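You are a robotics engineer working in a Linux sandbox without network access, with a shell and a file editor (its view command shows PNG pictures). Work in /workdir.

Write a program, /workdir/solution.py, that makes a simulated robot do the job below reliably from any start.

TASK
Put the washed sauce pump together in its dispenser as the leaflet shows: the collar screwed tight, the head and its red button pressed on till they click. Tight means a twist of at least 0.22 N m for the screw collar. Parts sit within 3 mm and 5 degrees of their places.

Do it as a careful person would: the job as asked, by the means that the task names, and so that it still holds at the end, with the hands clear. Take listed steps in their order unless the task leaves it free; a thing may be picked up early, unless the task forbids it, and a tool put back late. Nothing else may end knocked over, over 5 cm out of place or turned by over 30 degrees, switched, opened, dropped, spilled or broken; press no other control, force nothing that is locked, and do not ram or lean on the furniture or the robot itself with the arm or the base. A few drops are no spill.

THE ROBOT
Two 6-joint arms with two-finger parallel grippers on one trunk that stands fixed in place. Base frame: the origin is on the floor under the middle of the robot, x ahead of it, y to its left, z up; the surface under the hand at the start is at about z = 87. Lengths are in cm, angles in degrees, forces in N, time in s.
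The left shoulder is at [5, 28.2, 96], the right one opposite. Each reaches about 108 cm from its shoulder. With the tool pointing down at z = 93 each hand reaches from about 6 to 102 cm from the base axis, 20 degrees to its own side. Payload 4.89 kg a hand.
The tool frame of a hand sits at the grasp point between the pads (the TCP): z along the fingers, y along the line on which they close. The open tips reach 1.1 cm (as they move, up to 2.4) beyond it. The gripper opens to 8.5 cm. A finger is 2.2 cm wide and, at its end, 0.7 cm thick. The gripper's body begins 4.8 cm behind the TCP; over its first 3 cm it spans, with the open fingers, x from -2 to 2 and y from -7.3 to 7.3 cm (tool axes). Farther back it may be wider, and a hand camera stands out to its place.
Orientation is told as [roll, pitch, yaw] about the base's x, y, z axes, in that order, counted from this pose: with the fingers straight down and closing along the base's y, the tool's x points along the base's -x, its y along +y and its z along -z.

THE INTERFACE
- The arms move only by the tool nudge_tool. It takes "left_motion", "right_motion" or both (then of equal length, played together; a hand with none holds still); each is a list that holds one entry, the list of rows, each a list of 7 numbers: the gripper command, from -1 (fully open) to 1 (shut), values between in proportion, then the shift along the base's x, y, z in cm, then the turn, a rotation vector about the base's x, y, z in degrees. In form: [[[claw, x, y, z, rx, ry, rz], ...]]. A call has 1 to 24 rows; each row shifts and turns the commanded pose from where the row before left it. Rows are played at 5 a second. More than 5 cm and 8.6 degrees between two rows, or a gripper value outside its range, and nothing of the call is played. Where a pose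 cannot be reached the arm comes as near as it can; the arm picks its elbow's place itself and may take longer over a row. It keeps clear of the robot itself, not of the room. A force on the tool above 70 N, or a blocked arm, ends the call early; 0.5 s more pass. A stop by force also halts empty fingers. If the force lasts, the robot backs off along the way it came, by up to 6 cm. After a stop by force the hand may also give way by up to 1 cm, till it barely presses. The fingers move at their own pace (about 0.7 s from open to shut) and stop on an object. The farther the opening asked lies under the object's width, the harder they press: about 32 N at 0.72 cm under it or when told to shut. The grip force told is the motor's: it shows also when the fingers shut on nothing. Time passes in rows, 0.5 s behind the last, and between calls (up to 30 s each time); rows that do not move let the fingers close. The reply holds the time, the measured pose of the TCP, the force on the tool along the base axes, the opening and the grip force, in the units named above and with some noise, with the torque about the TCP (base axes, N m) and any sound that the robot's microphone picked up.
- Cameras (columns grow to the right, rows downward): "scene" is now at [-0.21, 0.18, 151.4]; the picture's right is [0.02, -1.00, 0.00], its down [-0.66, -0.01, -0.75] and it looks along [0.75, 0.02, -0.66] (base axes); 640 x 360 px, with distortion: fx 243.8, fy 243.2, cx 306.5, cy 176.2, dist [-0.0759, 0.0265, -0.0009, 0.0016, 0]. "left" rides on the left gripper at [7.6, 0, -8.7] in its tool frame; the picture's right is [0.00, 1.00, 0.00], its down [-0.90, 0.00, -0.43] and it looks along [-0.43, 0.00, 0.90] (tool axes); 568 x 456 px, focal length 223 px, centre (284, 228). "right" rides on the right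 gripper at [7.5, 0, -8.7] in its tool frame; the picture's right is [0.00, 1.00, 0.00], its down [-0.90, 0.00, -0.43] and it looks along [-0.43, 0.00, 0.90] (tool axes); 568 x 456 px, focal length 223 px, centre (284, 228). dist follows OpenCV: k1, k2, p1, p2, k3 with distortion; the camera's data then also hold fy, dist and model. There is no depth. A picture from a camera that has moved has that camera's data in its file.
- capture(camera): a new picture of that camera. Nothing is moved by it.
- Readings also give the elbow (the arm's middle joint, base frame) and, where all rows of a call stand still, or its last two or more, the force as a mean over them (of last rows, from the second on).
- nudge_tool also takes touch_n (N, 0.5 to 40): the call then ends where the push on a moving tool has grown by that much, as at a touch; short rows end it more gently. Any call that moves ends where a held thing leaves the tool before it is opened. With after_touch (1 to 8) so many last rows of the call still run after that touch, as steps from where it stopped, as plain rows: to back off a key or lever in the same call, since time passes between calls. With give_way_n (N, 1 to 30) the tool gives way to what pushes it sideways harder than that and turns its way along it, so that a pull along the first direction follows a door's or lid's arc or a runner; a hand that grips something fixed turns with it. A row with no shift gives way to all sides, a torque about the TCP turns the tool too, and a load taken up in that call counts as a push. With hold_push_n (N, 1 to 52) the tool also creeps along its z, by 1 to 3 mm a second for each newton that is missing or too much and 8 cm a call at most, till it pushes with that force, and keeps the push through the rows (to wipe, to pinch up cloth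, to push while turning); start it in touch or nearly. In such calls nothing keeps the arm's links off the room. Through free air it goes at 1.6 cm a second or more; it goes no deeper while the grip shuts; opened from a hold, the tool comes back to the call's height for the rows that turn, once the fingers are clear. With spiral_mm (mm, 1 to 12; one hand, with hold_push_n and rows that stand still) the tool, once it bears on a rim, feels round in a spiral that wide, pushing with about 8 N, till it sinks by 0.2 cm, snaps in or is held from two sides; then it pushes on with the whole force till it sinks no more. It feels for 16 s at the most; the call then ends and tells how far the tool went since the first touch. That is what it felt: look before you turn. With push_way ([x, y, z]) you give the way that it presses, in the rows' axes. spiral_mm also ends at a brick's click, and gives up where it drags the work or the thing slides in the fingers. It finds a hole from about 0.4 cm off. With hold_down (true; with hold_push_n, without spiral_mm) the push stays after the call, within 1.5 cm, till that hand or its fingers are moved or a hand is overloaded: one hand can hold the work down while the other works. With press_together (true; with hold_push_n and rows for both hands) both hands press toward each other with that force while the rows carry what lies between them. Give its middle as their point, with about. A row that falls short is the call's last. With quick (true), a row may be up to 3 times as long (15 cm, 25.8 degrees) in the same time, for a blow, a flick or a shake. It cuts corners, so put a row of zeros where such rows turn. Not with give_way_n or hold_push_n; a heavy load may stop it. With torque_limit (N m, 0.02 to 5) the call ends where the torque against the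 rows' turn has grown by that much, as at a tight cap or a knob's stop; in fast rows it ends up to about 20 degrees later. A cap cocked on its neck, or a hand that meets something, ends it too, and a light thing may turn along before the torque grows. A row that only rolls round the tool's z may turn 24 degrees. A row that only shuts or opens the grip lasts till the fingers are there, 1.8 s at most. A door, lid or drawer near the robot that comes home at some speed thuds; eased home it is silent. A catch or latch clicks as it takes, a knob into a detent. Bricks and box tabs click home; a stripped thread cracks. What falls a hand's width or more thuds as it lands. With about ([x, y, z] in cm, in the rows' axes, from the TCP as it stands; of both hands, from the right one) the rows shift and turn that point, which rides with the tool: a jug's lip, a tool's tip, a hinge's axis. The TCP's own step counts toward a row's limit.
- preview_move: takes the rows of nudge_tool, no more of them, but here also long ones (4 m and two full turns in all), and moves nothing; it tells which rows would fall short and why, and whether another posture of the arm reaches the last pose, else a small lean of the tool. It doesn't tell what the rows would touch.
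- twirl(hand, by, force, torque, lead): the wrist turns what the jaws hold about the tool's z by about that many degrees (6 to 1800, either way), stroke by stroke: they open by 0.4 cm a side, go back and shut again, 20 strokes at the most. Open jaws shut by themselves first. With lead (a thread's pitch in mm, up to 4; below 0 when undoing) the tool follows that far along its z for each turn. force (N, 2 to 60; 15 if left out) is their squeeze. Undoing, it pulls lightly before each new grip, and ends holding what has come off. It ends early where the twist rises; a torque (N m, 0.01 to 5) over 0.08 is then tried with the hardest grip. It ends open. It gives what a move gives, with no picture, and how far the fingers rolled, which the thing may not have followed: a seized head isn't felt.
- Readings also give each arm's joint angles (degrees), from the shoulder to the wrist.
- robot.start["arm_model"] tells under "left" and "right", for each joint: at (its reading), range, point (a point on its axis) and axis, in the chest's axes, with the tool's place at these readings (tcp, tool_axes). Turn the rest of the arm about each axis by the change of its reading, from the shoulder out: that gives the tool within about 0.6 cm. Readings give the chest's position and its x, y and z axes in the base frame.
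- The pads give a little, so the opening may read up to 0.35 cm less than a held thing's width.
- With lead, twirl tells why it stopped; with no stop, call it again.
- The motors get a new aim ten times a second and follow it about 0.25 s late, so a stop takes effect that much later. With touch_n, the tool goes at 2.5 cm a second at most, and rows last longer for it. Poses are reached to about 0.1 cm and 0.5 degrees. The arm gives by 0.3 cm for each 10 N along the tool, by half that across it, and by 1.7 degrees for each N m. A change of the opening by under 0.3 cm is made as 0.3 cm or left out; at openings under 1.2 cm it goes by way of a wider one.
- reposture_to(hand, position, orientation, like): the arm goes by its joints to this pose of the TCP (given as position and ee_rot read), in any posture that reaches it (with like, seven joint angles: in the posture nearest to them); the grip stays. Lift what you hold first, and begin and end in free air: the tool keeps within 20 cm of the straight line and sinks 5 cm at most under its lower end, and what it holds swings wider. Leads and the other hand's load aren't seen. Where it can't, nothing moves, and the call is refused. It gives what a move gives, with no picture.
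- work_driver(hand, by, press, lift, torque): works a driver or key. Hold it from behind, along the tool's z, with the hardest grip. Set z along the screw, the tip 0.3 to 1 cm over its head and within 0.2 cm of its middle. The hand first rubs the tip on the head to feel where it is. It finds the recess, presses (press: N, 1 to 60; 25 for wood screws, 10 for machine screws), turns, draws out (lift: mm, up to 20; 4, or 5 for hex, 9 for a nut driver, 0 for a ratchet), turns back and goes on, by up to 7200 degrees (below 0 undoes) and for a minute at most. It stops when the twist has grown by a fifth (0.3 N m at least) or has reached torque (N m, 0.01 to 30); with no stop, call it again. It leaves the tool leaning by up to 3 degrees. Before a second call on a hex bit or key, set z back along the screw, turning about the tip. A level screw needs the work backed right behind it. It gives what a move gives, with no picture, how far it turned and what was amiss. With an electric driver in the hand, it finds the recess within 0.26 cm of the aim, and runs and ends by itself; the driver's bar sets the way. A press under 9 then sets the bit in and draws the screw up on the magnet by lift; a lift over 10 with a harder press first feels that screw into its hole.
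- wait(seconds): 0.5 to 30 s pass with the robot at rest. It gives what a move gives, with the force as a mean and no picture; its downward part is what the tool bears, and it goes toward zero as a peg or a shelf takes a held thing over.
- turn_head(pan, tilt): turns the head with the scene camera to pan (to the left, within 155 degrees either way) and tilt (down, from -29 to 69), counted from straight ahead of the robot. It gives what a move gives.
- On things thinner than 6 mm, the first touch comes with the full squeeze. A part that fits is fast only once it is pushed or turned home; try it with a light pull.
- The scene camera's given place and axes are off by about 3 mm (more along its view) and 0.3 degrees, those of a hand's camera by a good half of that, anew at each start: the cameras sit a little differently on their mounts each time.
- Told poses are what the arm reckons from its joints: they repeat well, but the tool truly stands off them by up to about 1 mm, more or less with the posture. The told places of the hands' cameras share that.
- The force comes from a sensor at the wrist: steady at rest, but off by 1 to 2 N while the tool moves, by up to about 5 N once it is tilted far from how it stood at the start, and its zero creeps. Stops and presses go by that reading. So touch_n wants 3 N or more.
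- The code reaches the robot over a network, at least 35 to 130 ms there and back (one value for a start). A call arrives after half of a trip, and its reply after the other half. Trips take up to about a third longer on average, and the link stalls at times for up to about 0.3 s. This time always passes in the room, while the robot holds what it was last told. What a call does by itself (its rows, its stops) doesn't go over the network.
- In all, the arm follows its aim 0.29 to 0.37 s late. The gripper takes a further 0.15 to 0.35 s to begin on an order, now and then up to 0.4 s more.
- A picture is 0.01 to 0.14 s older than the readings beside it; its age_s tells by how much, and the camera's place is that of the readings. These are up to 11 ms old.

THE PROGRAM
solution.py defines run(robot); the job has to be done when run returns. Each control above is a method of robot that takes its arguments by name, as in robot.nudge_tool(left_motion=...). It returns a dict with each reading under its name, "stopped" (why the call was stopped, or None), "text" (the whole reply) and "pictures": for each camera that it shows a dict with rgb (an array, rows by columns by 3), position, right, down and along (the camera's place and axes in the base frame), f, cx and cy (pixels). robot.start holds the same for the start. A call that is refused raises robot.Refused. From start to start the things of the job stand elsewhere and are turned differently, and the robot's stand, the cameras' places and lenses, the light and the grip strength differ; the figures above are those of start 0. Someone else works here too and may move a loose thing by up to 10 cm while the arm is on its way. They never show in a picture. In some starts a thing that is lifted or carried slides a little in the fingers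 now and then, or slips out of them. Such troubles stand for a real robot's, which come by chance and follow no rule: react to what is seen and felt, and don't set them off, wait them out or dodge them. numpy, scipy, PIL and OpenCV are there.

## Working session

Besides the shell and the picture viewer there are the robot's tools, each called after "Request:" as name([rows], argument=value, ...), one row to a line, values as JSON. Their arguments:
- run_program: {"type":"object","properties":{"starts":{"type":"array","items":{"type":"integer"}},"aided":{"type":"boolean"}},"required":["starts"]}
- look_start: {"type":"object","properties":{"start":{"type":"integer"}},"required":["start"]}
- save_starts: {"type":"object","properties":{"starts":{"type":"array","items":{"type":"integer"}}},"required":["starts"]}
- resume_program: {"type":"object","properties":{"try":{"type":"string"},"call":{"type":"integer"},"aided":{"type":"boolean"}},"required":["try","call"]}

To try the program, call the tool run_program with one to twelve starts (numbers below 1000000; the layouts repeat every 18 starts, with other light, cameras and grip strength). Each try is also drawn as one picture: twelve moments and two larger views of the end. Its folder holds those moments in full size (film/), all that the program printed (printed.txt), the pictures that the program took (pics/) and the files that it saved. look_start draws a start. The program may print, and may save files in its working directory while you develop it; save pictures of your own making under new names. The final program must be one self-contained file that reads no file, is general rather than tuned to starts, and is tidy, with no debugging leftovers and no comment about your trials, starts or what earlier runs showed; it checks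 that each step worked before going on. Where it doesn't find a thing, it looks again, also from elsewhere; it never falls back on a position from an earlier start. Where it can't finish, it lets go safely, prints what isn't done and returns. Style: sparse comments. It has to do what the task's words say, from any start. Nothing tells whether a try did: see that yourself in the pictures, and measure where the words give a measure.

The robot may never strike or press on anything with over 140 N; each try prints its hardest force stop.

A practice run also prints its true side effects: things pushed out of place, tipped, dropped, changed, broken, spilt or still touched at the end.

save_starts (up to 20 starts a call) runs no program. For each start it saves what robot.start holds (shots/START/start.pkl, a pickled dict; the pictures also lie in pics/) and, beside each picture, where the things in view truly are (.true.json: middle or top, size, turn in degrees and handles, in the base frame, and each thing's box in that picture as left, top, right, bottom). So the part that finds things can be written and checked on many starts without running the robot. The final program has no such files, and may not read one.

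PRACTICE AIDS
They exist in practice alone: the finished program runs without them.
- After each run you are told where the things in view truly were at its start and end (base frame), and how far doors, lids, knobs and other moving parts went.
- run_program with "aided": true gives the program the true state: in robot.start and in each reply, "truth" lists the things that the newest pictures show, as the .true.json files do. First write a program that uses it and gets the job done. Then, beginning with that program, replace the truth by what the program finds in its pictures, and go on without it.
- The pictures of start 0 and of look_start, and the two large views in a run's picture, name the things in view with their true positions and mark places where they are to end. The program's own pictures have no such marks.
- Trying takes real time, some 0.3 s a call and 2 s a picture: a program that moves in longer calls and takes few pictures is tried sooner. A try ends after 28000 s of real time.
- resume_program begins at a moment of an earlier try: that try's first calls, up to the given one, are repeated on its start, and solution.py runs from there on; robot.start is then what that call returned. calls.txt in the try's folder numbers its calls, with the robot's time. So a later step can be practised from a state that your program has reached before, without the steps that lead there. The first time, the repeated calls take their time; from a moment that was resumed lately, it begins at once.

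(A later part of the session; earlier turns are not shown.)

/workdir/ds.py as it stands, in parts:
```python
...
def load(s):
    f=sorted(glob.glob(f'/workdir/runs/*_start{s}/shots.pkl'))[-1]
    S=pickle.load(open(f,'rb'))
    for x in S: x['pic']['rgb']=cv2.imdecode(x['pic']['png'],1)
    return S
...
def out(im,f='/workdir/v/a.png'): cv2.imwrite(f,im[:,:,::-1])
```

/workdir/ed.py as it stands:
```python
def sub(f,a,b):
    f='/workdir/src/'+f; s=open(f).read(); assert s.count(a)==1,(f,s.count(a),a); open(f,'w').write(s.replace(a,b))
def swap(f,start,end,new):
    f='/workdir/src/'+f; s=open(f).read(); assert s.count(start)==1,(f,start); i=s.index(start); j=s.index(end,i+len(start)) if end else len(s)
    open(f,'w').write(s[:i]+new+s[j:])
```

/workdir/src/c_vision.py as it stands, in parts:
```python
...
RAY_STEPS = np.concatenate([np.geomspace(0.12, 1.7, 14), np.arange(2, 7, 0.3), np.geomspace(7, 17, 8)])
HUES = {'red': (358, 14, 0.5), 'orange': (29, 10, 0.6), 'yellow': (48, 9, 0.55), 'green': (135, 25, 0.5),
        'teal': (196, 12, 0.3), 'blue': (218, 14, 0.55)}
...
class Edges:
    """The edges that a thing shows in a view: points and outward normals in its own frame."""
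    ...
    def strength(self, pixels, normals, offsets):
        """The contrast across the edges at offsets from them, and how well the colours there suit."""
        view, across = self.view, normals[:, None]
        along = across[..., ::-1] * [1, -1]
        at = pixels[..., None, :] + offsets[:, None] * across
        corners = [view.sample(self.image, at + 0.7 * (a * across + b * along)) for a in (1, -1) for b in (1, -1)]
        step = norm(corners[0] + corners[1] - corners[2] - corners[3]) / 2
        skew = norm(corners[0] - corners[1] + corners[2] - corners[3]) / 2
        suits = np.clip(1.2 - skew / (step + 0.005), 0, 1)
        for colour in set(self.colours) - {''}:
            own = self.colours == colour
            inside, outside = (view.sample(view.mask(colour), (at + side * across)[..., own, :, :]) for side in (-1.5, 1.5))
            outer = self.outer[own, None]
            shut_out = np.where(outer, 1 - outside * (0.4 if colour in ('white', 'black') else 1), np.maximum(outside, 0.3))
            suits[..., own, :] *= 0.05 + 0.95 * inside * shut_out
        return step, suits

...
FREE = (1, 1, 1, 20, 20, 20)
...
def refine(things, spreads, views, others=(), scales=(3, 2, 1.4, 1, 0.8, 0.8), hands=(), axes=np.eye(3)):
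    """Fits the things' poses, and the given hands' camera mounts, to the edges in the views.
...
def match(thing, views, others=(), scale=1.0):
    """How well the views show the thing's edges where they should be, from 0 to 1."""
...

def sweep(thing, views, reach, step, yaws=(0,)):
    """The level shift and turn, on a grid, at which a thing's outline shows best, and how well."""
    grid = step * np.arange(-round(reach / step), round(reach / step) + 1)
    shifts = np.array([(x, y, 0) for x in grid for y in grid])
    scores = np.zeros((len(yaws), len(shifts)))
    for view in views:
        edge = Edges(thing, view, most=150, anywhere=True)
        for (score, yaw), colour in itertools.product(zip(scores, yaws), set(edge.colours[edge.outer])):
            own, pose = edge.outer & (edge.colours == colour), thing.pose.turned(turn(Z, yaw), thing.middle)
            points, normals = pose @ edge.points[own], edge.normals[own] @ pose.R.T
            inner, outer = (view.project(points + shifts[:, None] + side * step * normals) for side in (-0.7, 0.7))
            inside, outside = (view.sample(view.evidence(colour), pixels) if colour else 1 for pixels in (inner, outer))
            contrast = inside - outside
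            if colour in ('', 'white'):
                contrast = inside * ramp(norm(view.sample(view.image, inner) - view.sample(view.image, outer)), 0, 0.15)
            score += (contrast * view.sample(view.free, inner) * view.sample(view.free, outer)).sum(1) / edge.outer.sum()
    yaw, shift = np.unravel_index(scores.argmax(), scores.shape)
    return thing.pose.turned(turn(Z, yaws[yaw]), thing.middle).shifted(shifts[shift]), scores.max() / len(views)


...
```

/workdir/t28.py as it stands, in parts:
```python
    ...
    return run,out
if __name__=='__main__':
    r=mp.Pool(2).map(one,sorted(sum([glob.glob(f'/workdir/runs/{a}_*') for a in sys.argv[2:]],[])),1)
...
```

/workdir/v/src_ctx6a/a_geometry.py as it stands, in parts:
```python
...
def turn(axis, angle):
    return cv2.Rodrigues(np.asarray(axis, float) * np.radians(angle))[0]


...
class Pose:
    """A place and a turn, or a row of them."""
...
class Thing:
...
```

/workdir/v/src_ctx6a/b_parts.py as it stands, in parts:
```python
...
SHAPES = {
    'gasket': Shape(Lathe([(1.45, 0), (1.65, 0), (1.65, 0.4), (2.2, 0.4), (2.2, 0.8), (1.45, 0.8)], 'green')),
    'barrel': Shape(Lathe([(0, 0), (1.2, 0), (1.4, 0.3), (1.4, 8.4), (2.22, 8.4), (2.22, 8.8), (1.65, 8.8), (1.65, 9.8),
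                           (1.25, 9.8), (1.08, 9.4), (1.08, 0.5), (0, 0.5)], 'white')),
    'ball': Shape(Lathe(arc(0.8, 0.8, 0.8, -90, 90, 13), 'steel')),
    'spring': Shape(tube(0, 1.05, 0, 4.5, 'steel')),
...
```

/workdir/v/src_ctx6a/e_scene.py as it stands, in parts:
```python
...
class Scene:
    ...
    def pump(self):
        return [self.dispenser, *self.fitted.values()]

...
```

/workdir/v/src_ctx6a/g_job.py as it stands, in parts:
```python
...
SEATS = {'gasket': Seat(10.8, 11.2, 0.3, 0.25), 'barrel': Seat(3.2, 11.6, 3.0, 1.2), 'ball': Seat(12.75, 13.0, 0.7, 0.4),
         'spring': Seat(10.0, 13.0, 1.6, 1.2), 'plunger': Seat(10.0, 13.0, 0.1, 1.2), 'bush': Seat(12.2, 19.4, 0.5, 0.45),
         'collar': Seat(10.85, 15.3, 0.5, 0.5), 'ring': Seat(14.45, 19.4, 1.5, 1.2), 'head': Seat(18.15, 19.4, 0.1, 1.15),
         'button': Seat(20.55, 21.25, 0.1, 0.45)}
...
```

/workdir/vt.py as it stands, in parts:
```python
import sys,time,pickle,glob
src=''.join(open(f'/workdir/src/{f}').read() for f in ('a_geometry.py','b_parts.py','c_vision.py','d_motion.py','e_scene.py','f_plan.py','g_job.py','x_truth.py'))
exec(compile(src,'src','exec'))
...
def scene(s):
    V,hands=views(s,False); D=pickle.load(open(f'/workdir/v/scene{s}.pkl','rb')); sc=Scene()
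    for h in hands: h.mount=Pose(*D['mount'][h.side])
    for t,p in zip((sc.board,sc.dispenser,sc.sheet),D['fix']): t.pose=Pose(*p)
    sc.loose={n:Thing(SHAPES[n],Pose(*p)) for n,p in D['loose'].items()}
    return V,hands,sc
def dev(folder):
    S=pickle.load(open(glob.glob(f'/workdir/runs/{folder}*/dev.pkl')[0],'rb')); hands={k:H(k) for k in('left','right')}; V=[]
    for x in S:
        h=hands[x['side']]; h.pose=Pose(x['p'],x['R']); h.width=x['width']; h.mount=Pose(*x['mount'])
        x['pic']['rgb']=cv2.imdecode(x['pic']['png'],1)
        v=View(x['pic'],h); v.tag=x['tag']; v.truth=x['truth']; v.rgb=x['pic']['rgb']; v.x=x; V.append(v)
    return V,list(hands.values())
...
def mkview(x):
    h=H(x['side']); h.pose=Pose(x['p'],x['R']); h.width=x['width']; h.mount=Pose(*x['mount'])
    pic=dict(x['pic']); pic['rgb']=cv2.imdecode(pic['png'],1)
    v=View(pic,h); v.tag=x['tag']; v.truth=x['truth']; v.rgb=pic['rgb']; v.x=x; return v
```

View /workdir/v/o.png

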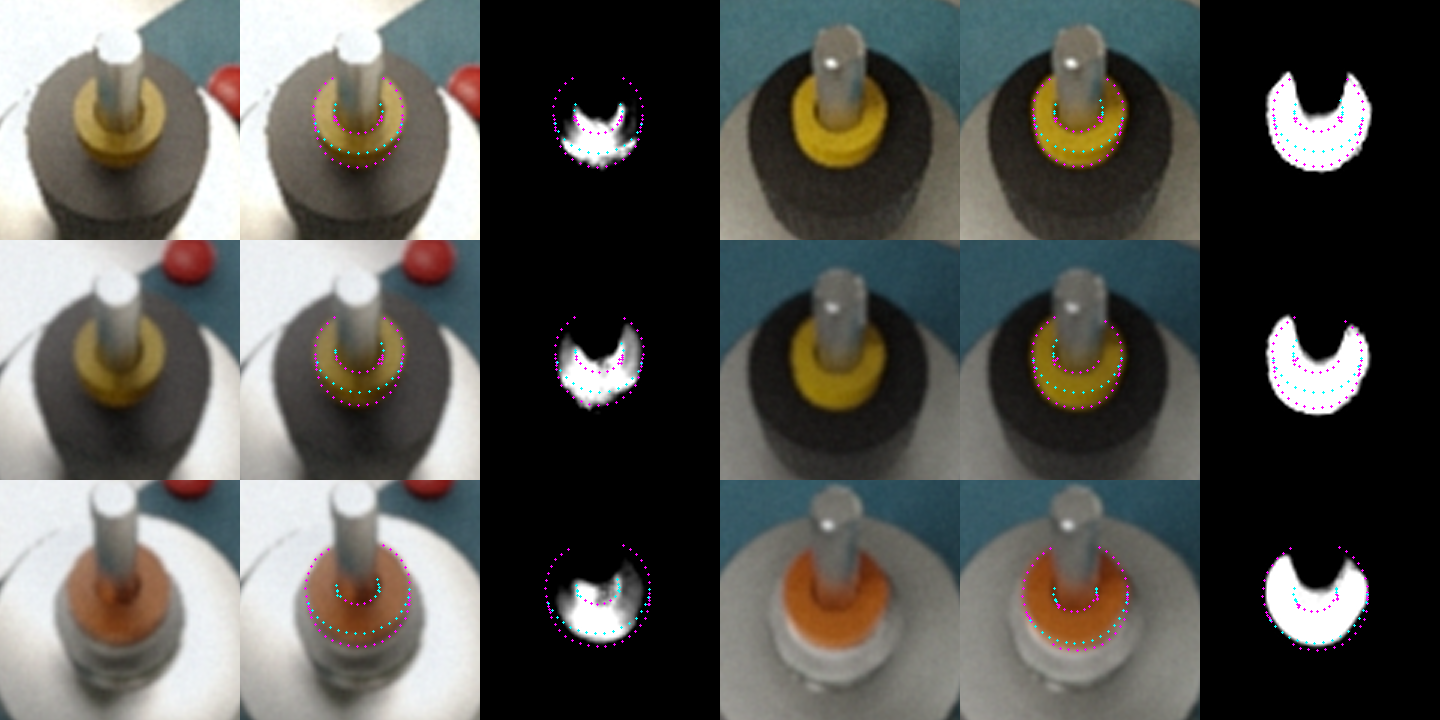

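```bash
cd /workdir && cat > mk_sits.py <<'EOF'
from vt import *
import os
os.makedirs('v/si',exist_ok=True)
for d in sorted(sum([glob.glob(f'/workdir/runs/{a}_*') for a in sys.argv[1:]],[])):
    run=d.split('/')[-1]; S=pickle.load(open(d+'/dev.pkl','rb')); last=None
    groups=[]
    for i,x in enumerate(S):
        if x.get('why')=='inspect':
            if groups and groups[-1][-1] is S[i-1] and len(groups[-1])<3: groups[-1].append(x)
            else: groups.append([x])
    names=[n for n in SEATS if n not in('ball','spring')]
    for name in names:
        pos=[g for g in groups if g[0]['tag']==name and name in g[0]['fitted']]
        if not pos: continue
        k=[i for i,g in enumerate(groups) if g is pos[0]][0]
        pickle.dump(dict(run=run,name=name,pos=pos[-1] if name!='collar' else pos[0],neg=groups[k-1] if k and name not in groups[k-1][0]['fitted'] else None),open(f'v/si/{name}_{run}.pkl','wb'))
EOF
python3 mk_sits.py 026 029 030; ls v/si | wc -l
python3 - <<'EOF'
import sys; sys.path.insert(0,'/workdir')
from ed import *
sub('c_vision.py','def sweep(thing, views, reach, step, yaws=(0,)):','def sweep(thing, views, reach, step, yaws=(0,), others=()):')
sub('c_vision.py','Edges(thing, view, most=150, anywhere=True)','Edges(thing, view, others, most=150, anywhere=True)')
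EOF
cat > t31.py <<'EOF'
from vt import *
import multiprocessing as mp
def one(f):
    D=pickle.load(open(f,'rb')); name=D['name']; out=[]
    for g in (D['pos'],D['neg']):
        if not g: out.append((np.nan,)*2); continue
        x=g[-1]; sc=Scene(); sc.dispenser.pose=Pose(x['dispenser'])
        sc.fitted={n:Thing(SHAPES[n],Pose(*p)) for n,p in x['fitted'].items() if n!=name and list(SEATS).index(n)<list(SEATS).index(name)}
        V=[mkview(s) for s in g]; part=Thing(SHAPES[name],Pose(sc.dispenser.pose.p+SEATS[name].height*Z,turn(Z,-90))); oth=sc.pump()
        refine([part],[FREE],V,oth); out.append((match(part,V,oth),sweep(part,V,0,0.45,others=oth)[1]))
    return f,out
if __name__=='__main__':
    for name in sys.argv[1:]:
        r=mp.Pool(2).map(one,sorted(glob.glob(f'/workdir/v/si/{name}*')),1); A=np.array([o for f,o in r])
        print(f'{name:8}',len(A),'match pos',np.percentile(A[:,0,0],[0,10,50]),'neg',np.nanpercentile(A[:,1,0],[50,100]),'| fill pos',np.percentile(A[:,0,1],[0,10,50]),'neg',np.nanpercentile(A[:,1,1],[50,100]),r[A[:,0,0].argmin()][0][-16:-4])
EOF
python3 t31.py gasket barrel plunger bush collar ring head button 2>&1 | grep -v Warn
```

```text
241
gasket   32 match pos [0.63 0.63 0.69] neg [0.02 0.03] | fill pos [0.96 0.99 1.  ] neg [0. 0.] 029_start207
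barrel   32 match pos [0.49 0.51 0.58] neg [0.05 0.07] | fill pos [0.69 0.75 0.81] neg [0.03 0.16] 029_start200
plunger  30 match pos [0.57 0.59 0.65] neg [0.09 0.16] | fill pos [0.72 0.73 0.79] neg [0.61 0.71] 030_start213
bush     30 match pos [0.33 0.37 0.44] neg [0.03 0.03] | fill pos [0.52 0.55 0.62] neg [0. 0.] 030_start213
collar   30 match pos [0.06 0.55 0.61] neg [0.04 0.08] | fill pos [0.04 0.42 0.55] neg [0.04 0.13] 026_start118
ring     30 match pos [0.3  0.35 0.42] neg [0.01 0.01] | fill pos [0.51 0.56 0.63] neg [0. 0.] 030_start212
head     29 match pos [0.23 0.43 0.49] neg [0.03 0.08] | fill pos [0.27 0.61 0.65] neg [0.06 0.18] 026_start113
button   28 match pos [0.59 0.63 0.69] neg [0.02 0.04] | fill pos [0.97 0.98 0.99] neg [0. 0.] 030_start207
```

```bash
cd /workdir && cat runs/0{20,21,26,29,30}_*/log.txt | grep "^  track .* True" | sed 's/\[.*\] \(0\.[0-9]*\).*/\1/; s/ err.*//' | awk '{print $2,$NF}' | python3 -c "
import sys,collections,numpy as np
d=collections.defaultdict(list)
for l in sys.stdin:
    n,s=l.split()
    try: d[n].append(float(s))
    except: pass
for n,v in d.items(): print(n,len(v),np.percentile(v,[0,5,20,50]).round(2))"
python3 - <<'EOF'
import sys; sys.path.insert(0,'/workdir')
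from ed import *
sub('c_vision.py',"'orange': (29, 10, 0.6), 'yellow': (48, 9, 0.55)","'orange': (29, 10, 0.47), 'yellow': (48, 9, 0.43)")
EOF
python3 t31.py bush ring 2>&1 | grep -v Warn
python3 - <<'EOF'
import sys; sys.path.insert(0,'/workdir')
from ed import *
sub('c_vision.py',"for side in (-1.5, 1.5))","for side in (-1.5, 2.5))")
EOF
python3 t31.py bush ring gasket collar head 2>&1 | grep -v Warn
```

```text
gasket 55 [0.53 0.58 0.61 0.64]
barrel 51 [0.6  0.6  0.63 0.69]
ball 51 [0.17 0.2  0.24 0.3 ]
spring 68 [0.2  0.21 0.25 0.35]
plunger 57 [0.45 0.46 0.55 0.58]
bush 74 [0.35 0.41 0.48 0.52]
collar 59 [0.38 0.4  0.43 0.48]
ring 56 [0.49 0.51 0.57 0.62]
head 73 [0.46 0.51 0.6  0.72]
button 59 [0.6  0.64 0.72 0.75]
bush     30 match pos [0.43 0.46 0.52] neg [0.03 0.03] | fill pos [0.56 0.66 0.74] neg [0. 0.] 030_start213
ring     30 match pos [0.35 0.39 0.46] neg [0.01 0.01] | fill pos [0.6  0.63 0.68] neg [0. 0.] 029_start210
bush     30 match pos [0.43 0.46 0.51] neg [0.03 0.03] | fill pos [0.56 0.65 0.74] neg [0. 0.] 030_start213
ring     30 match pos [0.47 0.51 0.57] neg [0.01 0.01] | fill pos [0.61 0.64 0.67] neg [0. 0.] 030_start212
gasket   32 match pos [0.63 0.64 0.7 ] neg [0.02 0.03] | fill pos [0.96 0.99 1.  ] neg [0. 0.] 029_start207
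collar   30 match pos [0.06 0.55 0.61] neg [0.04 0.07] | fill pos [0.04 0.43 0.53] neg [0.04 0.15] 026_start118
head     29 match pos [0.23 0.44 0.49] neg [0.03 0.08] | fill pos [0.28 0.61 0.65] neg [0.06 0.22] 026_start113
```

```bash
cd /workdir && sed -n "/== fit gasket/,/search gasket/p" runs/030_start214/log.txt | grep -v "circle>go\|park" | cut -c1-150; python3 - <<'EOF'
import sys; sys.path.insert(0,'/workdir')
from vt import *
S=pickle.load(open('/workdir/runs/030_start214/dev.pkl','rb'))
V=[mkview(x) for x in S if 76<=x['call']<=96][:6]; print([(v.x['call'],v.x['why']) for v in V])
a=[cv2.resize(v.rgb[100:400,134:434],None,fx=1.4,fy=1.4) for v in V]
cv2.imwrite('/workdir/v/o.png',np.vstack([np.hstack(a[:3]),np.hstack(a[3:])])[...,::-1])
EOF
```

```text
== fit gasket call 26
  plan gasket left cost 0.02 final True lean 0/0 open 2.05 hold [0.41 1.52 2.92]
  dispenser [66.03 -5.47 87.79] 
  track gasket True [66.51 10.53 88.77] 0.53 
  plan gasket left cost 0.02 final True lean 0/0 open 2.05 hold [0.41 1.52 2.92]
      42 t119 close_in>go l [66.89 12.08 95.83] [  0.  -0. -15.] w 2.03 F [-0.2  0.2  0.2] Tz 0.01  
      44 t122 fit>pick_up l [66.92 12.06 92.05] [  0.   0. -15.] w 2.03 F [0.1 0.5 0.4] Tz 0.01  
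      45 t126 fit>pick_up l [66.88 12.12 90.95] [  0.   0. -16.] w 2.03 F [-0.4  0.3  0.2] Tz 0.01  
      46 t127 pick_up>grip l [66.9  12.08 90.97] [  0.  -0. -16.] w 1.19 F [-0.1  0.7  0.1] Tz 0.02  
      47 t129 fit>pick_up l [66.89 12.08 95.01] [  0.  -0. -16.] w 1.19 F [-0.6  0.5 -0.8] Tz -0.01  
  TROUBLE it sits badly in the fingers
  RECOVER gasket  47
      48 t132 recover>recover l [66.92 12.05 99.01] [  0.  -0. -16.] w 1.19 F [-0.4  0.7 -0.4] Tz 0.0  
      49 t137 set_down>go l [49.79 -4.13 94.99] [ -0.   0. -30.] w 1.19 F [0.  0.5 0.3] Tz 0.02  
      50 t139 set_down>go l [49.8  -4.14 93.52] [ -0.   0. -30.] w 1.19 F [-0.1  0.3  0.4] Tz 0.02  
  load gasket m 0.44>0.49 before  after  w 1.19 disp 0.16
      52 t144 recover>set_down l [49.86 -4.13 89.66] [  0.   2. -30.] w 1.19 F [-0.7  0.3  0.7] Tz 0.01 TOUCH 
      53 t146 let_go>grip l [49.86 -4.13 89.66] [  0.   2. -30.] w 2.12 F [-0.4  0.4  0.2] Tz 0.01  
      54 t148 set_down>let_go l [49.95 -4.22 94.14] [  0.   2. -30.] w 2.12 F [ 0.1  0.4 -0.7] Tz 0.0  
  plan gasket right cost 0.03 final True lean 0/0 open 2.05 hold [-1.11  1.11  2.92]
  dispenser [66.   -5.59 87.79] 
  track gasket True [48.91 -5.54 87.4 ] 0.72 
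  plan gasket right cost 0.03 final True lean 0/0 open 2.05 hold [-1.11  1.11  2.92]
      70 t188 close_in>go r [48.33 -4.09 94.47] [-0.  0. 25.] w 2.09 F [-0.6 -0.1  0.8] Tz 0.0  
      72 t191 fit>pick_up r [48.14 -4.06 90.62] [-0.  0. 25.] w 2.09 F [0.2 0.6 0.8] Tz 0.02  
      73 t195 fit>pick_up r [48.34 -4.11 89.59] [ 0.  0. 25.] w 2.09 F [-0.1  0.1  0.3] Tz -0.01  
      74 t197 pick_up>grip r [48.34 -4.11 89.58] [ 0.  0. 26.] w 1.19 F [-0.4 -0.1  0.4] Tz 0.0  
      75 t198 fit>pick_up r [48.34 -4.12 93.66] [ 0.  0. 26.] w 1.19 F [-0.4  0.1 -0.3] Tz -0.01  
  TROUBLE it sits badly in the fingers
  RECOVER gasket  75
      76 t201 recover>recover r [48.35 -4.11 97.6 ] [ 0.  0. 26.] w 1.19 F [-0.2  0.5  0.2] Tz -0.02  
      77 t203 set_down>go r [48.35 -4.08 93.65] [ 0. -0. 30.] w 1.19 F [-0.3  0.2  1.1] Tz -0.02  
  load gasket m 0.39>0.50 before  after  w 1.19 disp 0.21
      79 t208 recover>set_down r [48.35 -4.12 89.59] [ 0.  0. 30.] w 1.16 F [-0.3  0.   1.6] Tz -0.01 TOUCH 
      80 t210 let_go>grip r [48.36 -4.12 89.58] [ 0.  0. 30.] w 2.0 F [0.  0.  0.5] Tz 0.0  
      81 t212 set_down>let_go r [48.37 -4.19 94.05] [ 0.  0. 30.] w 2.0 F [-0.5  0.5  0. ] Tz -0.02  
  plan gasket right cost 0.08 final True lean 0/0 open 2.05 hold [-0.41  1.52  2.92]
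  track gasket False None None 
  TROUBLE it is no longer where it was seen
  RECOVER gasket  87
      88 t227 let_go>grip r [49.07 -5.54 97.5 ] [ -0.   0. -88.] w 8.47 F [-0.8  0.1  0.2] Tz -0.01  
      89 t229 recover>let_go r [ 49.08  -5.53 101.97] [ -0.   0. -88.] w 8.47 F [-0.6  0.3  0. ] Tz -0.02  
  search gasket [ 49.12  -5.51 111.  ] False None None 
[(78, 'see_load'), (83, 'track'), (85, 'track'), (87, 'track'), (91, 'search'), (93, 'search')]
```

View /workdir/v/o.png

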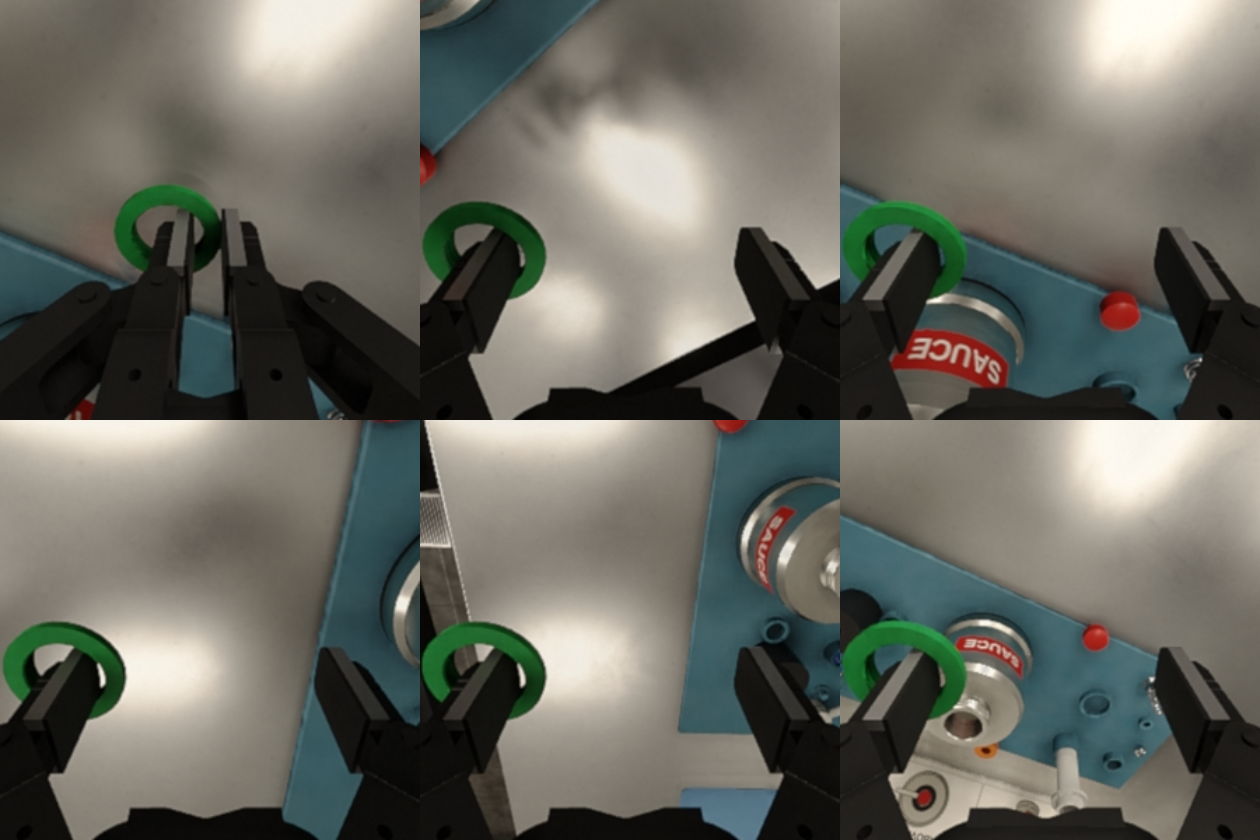

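```bash
cd /workdir && for d in runs/0{20,21,26,29,30}_*; do sed -n "/== fit gasket/,/== fit barrel/p" $d/log.txt | awk -v r=${d##*/} '/pick_up>grip/&&!z{gsub(/[\[\]]/," "); z=$7} /STOP/&&!s{s=$3} /slipped/{sl="SLIP"} /TOUCH/&&/pick_up/{t="T"} END{printf "%s %s %s%s; ", z,s,sl,t}'; done; echo; echo; grep -B8 -A3 "^      36[23] " runs/030_start215/log.txt | cut -c1-160 | tail -14; for s in 207 221; do grep -B9 -A8 "did not close" runs/030_start$s/log.txt | grep -v "circle>go" | cut -c1-170; done
```

```text
91.03  ; 91.02  ; 91.1  ; 91.02  ; 91.01  ; 91.07  ; 91.08  ; 91.02  ; 90.92  ; 91.07  ; 91.09  ; 91.02  ; 91.12  ; 91.12  ; 91.02  ; 91.01  ; 91.09  ; 91.01  ; 91.02 -0.12 ; 91.09 -0.17 ; 91.01 -0.12 ; 91.14 -0.12 ; 90.98 -0.25 ; 91.12 -0.15 ; 91.02 -0.04 ; 91.09 -0.18 ; 91.09 -0.11 ; 91.05 -0.15 ; 91.01 -0.15 ; 91.1 -0.19 ; 91.12 -0.12 ; 91.05 -0.09 ; 91.08 -0.20 ; 90.94 -0.15 ; 91.02 -0.22 ; 91.08 -0.23 ; 91.03 -0.20 ; 91.07 -0.13 ; 91.09 -0.22 ; 91. -0.20 ; 90.98 -0.07 ; 91.07 -0.21 SLIP; 90.97 -0.18 ; 91.06 -0.24 ; 91.08 -0.25 ; 91.05 -0.21 ; 91.06 -0.17 ; 91.09 -0.21 ; 91.04 -0.09 ; 91.06 -0.22 ; 

== fit button call 353
  plan button left cost 0.30 final True lean 0/0 open 5.00 hold [0.   0.   2.67]
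      354 t822 go>park r [ 38.11 -47.95 119.86] [  0.   0. -35.] w 8.48 F [0.3 0.7 0.8] Tz -0.01  
      355 t828 circle>go l [ 57.69   6.47 114.25] [  -0.   -0. -121.] w 8.51 F [ 0.  -0.9  0.4] Tz -0.02  
      356 t830 circle>go l [ 60.99  -0.43 113.36] [   0.   -0. -142.] w 8.51 F [ 0.5 -0.6  0.4] Tz -0.04  
      358 t834 circle>go l [ 61.14  -0.42 113.33] [ -0.   0. -27.] w 8.51 F [ 0.  -0.7  0.6] Tz -0.03  
      360 t839 circle>go l [ 61.13  -0.42 113.52] [ 0.  0. 89.] w 8.51 F [ 0.4 -0.2  0.2] Tz -0.03  
  dispenser [61.   -0.51 87.79] 
      362 t842 circle>go l [55.18  9.55 98.45] [-0. -0. 95.] w 8.51 F [ 0.3 -0.9  0.6] Tz -0.02  
  RECOVER button  363
      364 t844 let_go>grip l [55.18  9.54 98.46] [-0. -0. 95.] w 8.51 F [ 0.2 -1.1  0.6] Tz 0.0  
      365 t846 recover>let_go l [ 55.15   9.53 102.97] [-0. -0. 95.] w 8.51 F [ 0.6 -0.1  0. ] Tz -0.04  
  dispenser [56.07  4.49 87.79] 
  track bush True [69.83  1.95 88.7 ] 0.56 
  plan bush left cost 0.06 final True lean 0/0 open 5.20 hold [0.  0.  3.3]
      176 t427 close_in>go l [69.76  1.98 95.52] [ -0.   0. -31.] w 5.2 F [ 0.2  0.7 -1. ] Tz 0.01  
      178 t431 fit>pick_up l [69.79  1.95 91.18] [ -0.   0. -31.] w 5.2 F [-0.2  0.2 -0.5] Tz 0.0  
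      179 t432 pick_up>grip l [69.77  1.94 91.16] [  0.   0. -31.] w 2.39 F [-0.1  0.8 -0.6] Tz -0.02  
  TROUBLE the fingers did not close on it
  RECOVER bush  179
      180 t434 let_go>grip l [69.77  1.94 91.16] [  0.   0. -31.] w 3.31 F [ 0.1  0.9 -0.7] Tz -0.01  
      181 t436 recover>let_go l [69.77  1.96 95.64] [  0.   0. -31.] w 3.31 F [-0.8  0.1 -1.5] Tz -0.02  
  plan bush left cost 0.09 final True lean 0/0 open 5.20 hold [0.  0.  3.3]
  track bush False None None 
  plan bush right cost 1.09 final True lean 31/0 open 5.20 hold [0.  0.  3.3]
  track bush True [53.22 -2.28 88.38] 0.36 
  plan bush right cost 0.91 final True lean 26/0 open 5.20 hold [0.  0.  3.3]
      227 t601 close_in>go r [50.16 -2.91 94.55] [ -8. -25.  28.] w 5.24 F [0.8 0.4 1. ] Tz -0.02  
      229 t605 fit>pick_up r [52.24 -2.44 90.51] [ -7. -25.  28.] w 5.24 F [0.4 0.1 0.6] Tz -0.01  
      230 t607 pick_up>grip r [52.23 -2.43 90.51] [ -7. -25.  28.] w 2.44 F [0.2 0.2 0.7] Tz -0.03  
  TROUBLE the fingers did not close on it
  RECOVER bush  230
      231 t609 let_go>grip r [52.23 -2.43 90.51] [ -7. -25.  28.] w 3.31 F [0.3 0.4 0.5] Tz -0.03  
      232 t610 recover>let_go r [50.27 -2.81 94.56] [ -7. -25.  28.] w 3.31 F [0.9 0.1 0.2] Tz 0.0  
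  plan bush right cost 0.95 final True lean 26/0 open 5.20 hold [0.  0.  3.3]
  track bush False None None 
```

```bash
cd /workdir; ls; ls src; wc -l src/*.py; cat build.sh dev.sh; cat ed.py
```

```text
__pycache__
build.sh
cal.py
cal2.py
dev.sh
ds.py
e1.py
e2.py
e3.py
e4.py
ed.py
exp_common.py
hough.py
lg.py
lib0.py
lib1.py
mk_loads.py
mk_search.py
mk_sits.py
mk_steel.py
mont.py
pics
rect.py
res.py
runs
shots
sl.sh
solution.py
src
start0
t1.py
t10.py
t11.py
t12.py
t13.py
t14.py
t15.py
t16.py
t17.py
t18.py
t19.py
t19b.py
t2.py
t20.py
t21.py
t22.py
t23.py
t24.py
t25.py
t26.py
t27.py
t28.py
t29.py
t3.py
t30.py
t31.py
t4.py
t5.py
t6.py
t7.py
t8.py
t9.py
tab.py
tab2.py
tab3.py
tab4.py
tab5.py
v
vt.py
a_geometry.py
b_parts.py
c_vision.py
d_motion.py
e_scene.py
f_plan.py
g_job.py
x_cfg.py
x_collect.py
x_dev.py
x_fault.py
x_probe.py
x_res.py
x_room.py
x_truth.py
   232 src/a_geometry.py
    50 src/b_parts.py
   284 src/c_vision.py
   167 src/d_motion.py
   215 src/e_scene.py
   116 src/f_plan.py
   539 src/g_job.py
     7 src/x_cfg.py
    71 src/x_collect.py
   162 src/x_dev.py
    65 src/x_fault.py
    22 src/x_probe.py
    14 src/x_res.py
    20 src/x_room.py
    19 src/x_truth.py
  1983 total
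#!/bin/bash
cd /workdir/src; cat "$@" > ../solution.py; python3 -m py_compile ../solution.py
#!/bin/bash
cd /workdir; ./build.sh a_geometry.py b_parts.py c_vision.py d_motion.py e_scene.py f_plan.py g_job.py x_truth.py x_dev.py "$@"
def sub(f,a,b):
    f='/workdir/src/'+f; s=open(f).read(); assert s.count(a)==1,(f,s.count(a),a); open(f,'w').write(s.replace(a,b))
def swap(f,start,end,new):
    f='/workdir/src/'+f; s=open(f).read(); assert s.count(start)==1,(f,start); i=s.index(start); j=s.index(end,i+len(start)) if end else len(s)
    open(f,'w').write(s[:i]+new+s[j:])
```

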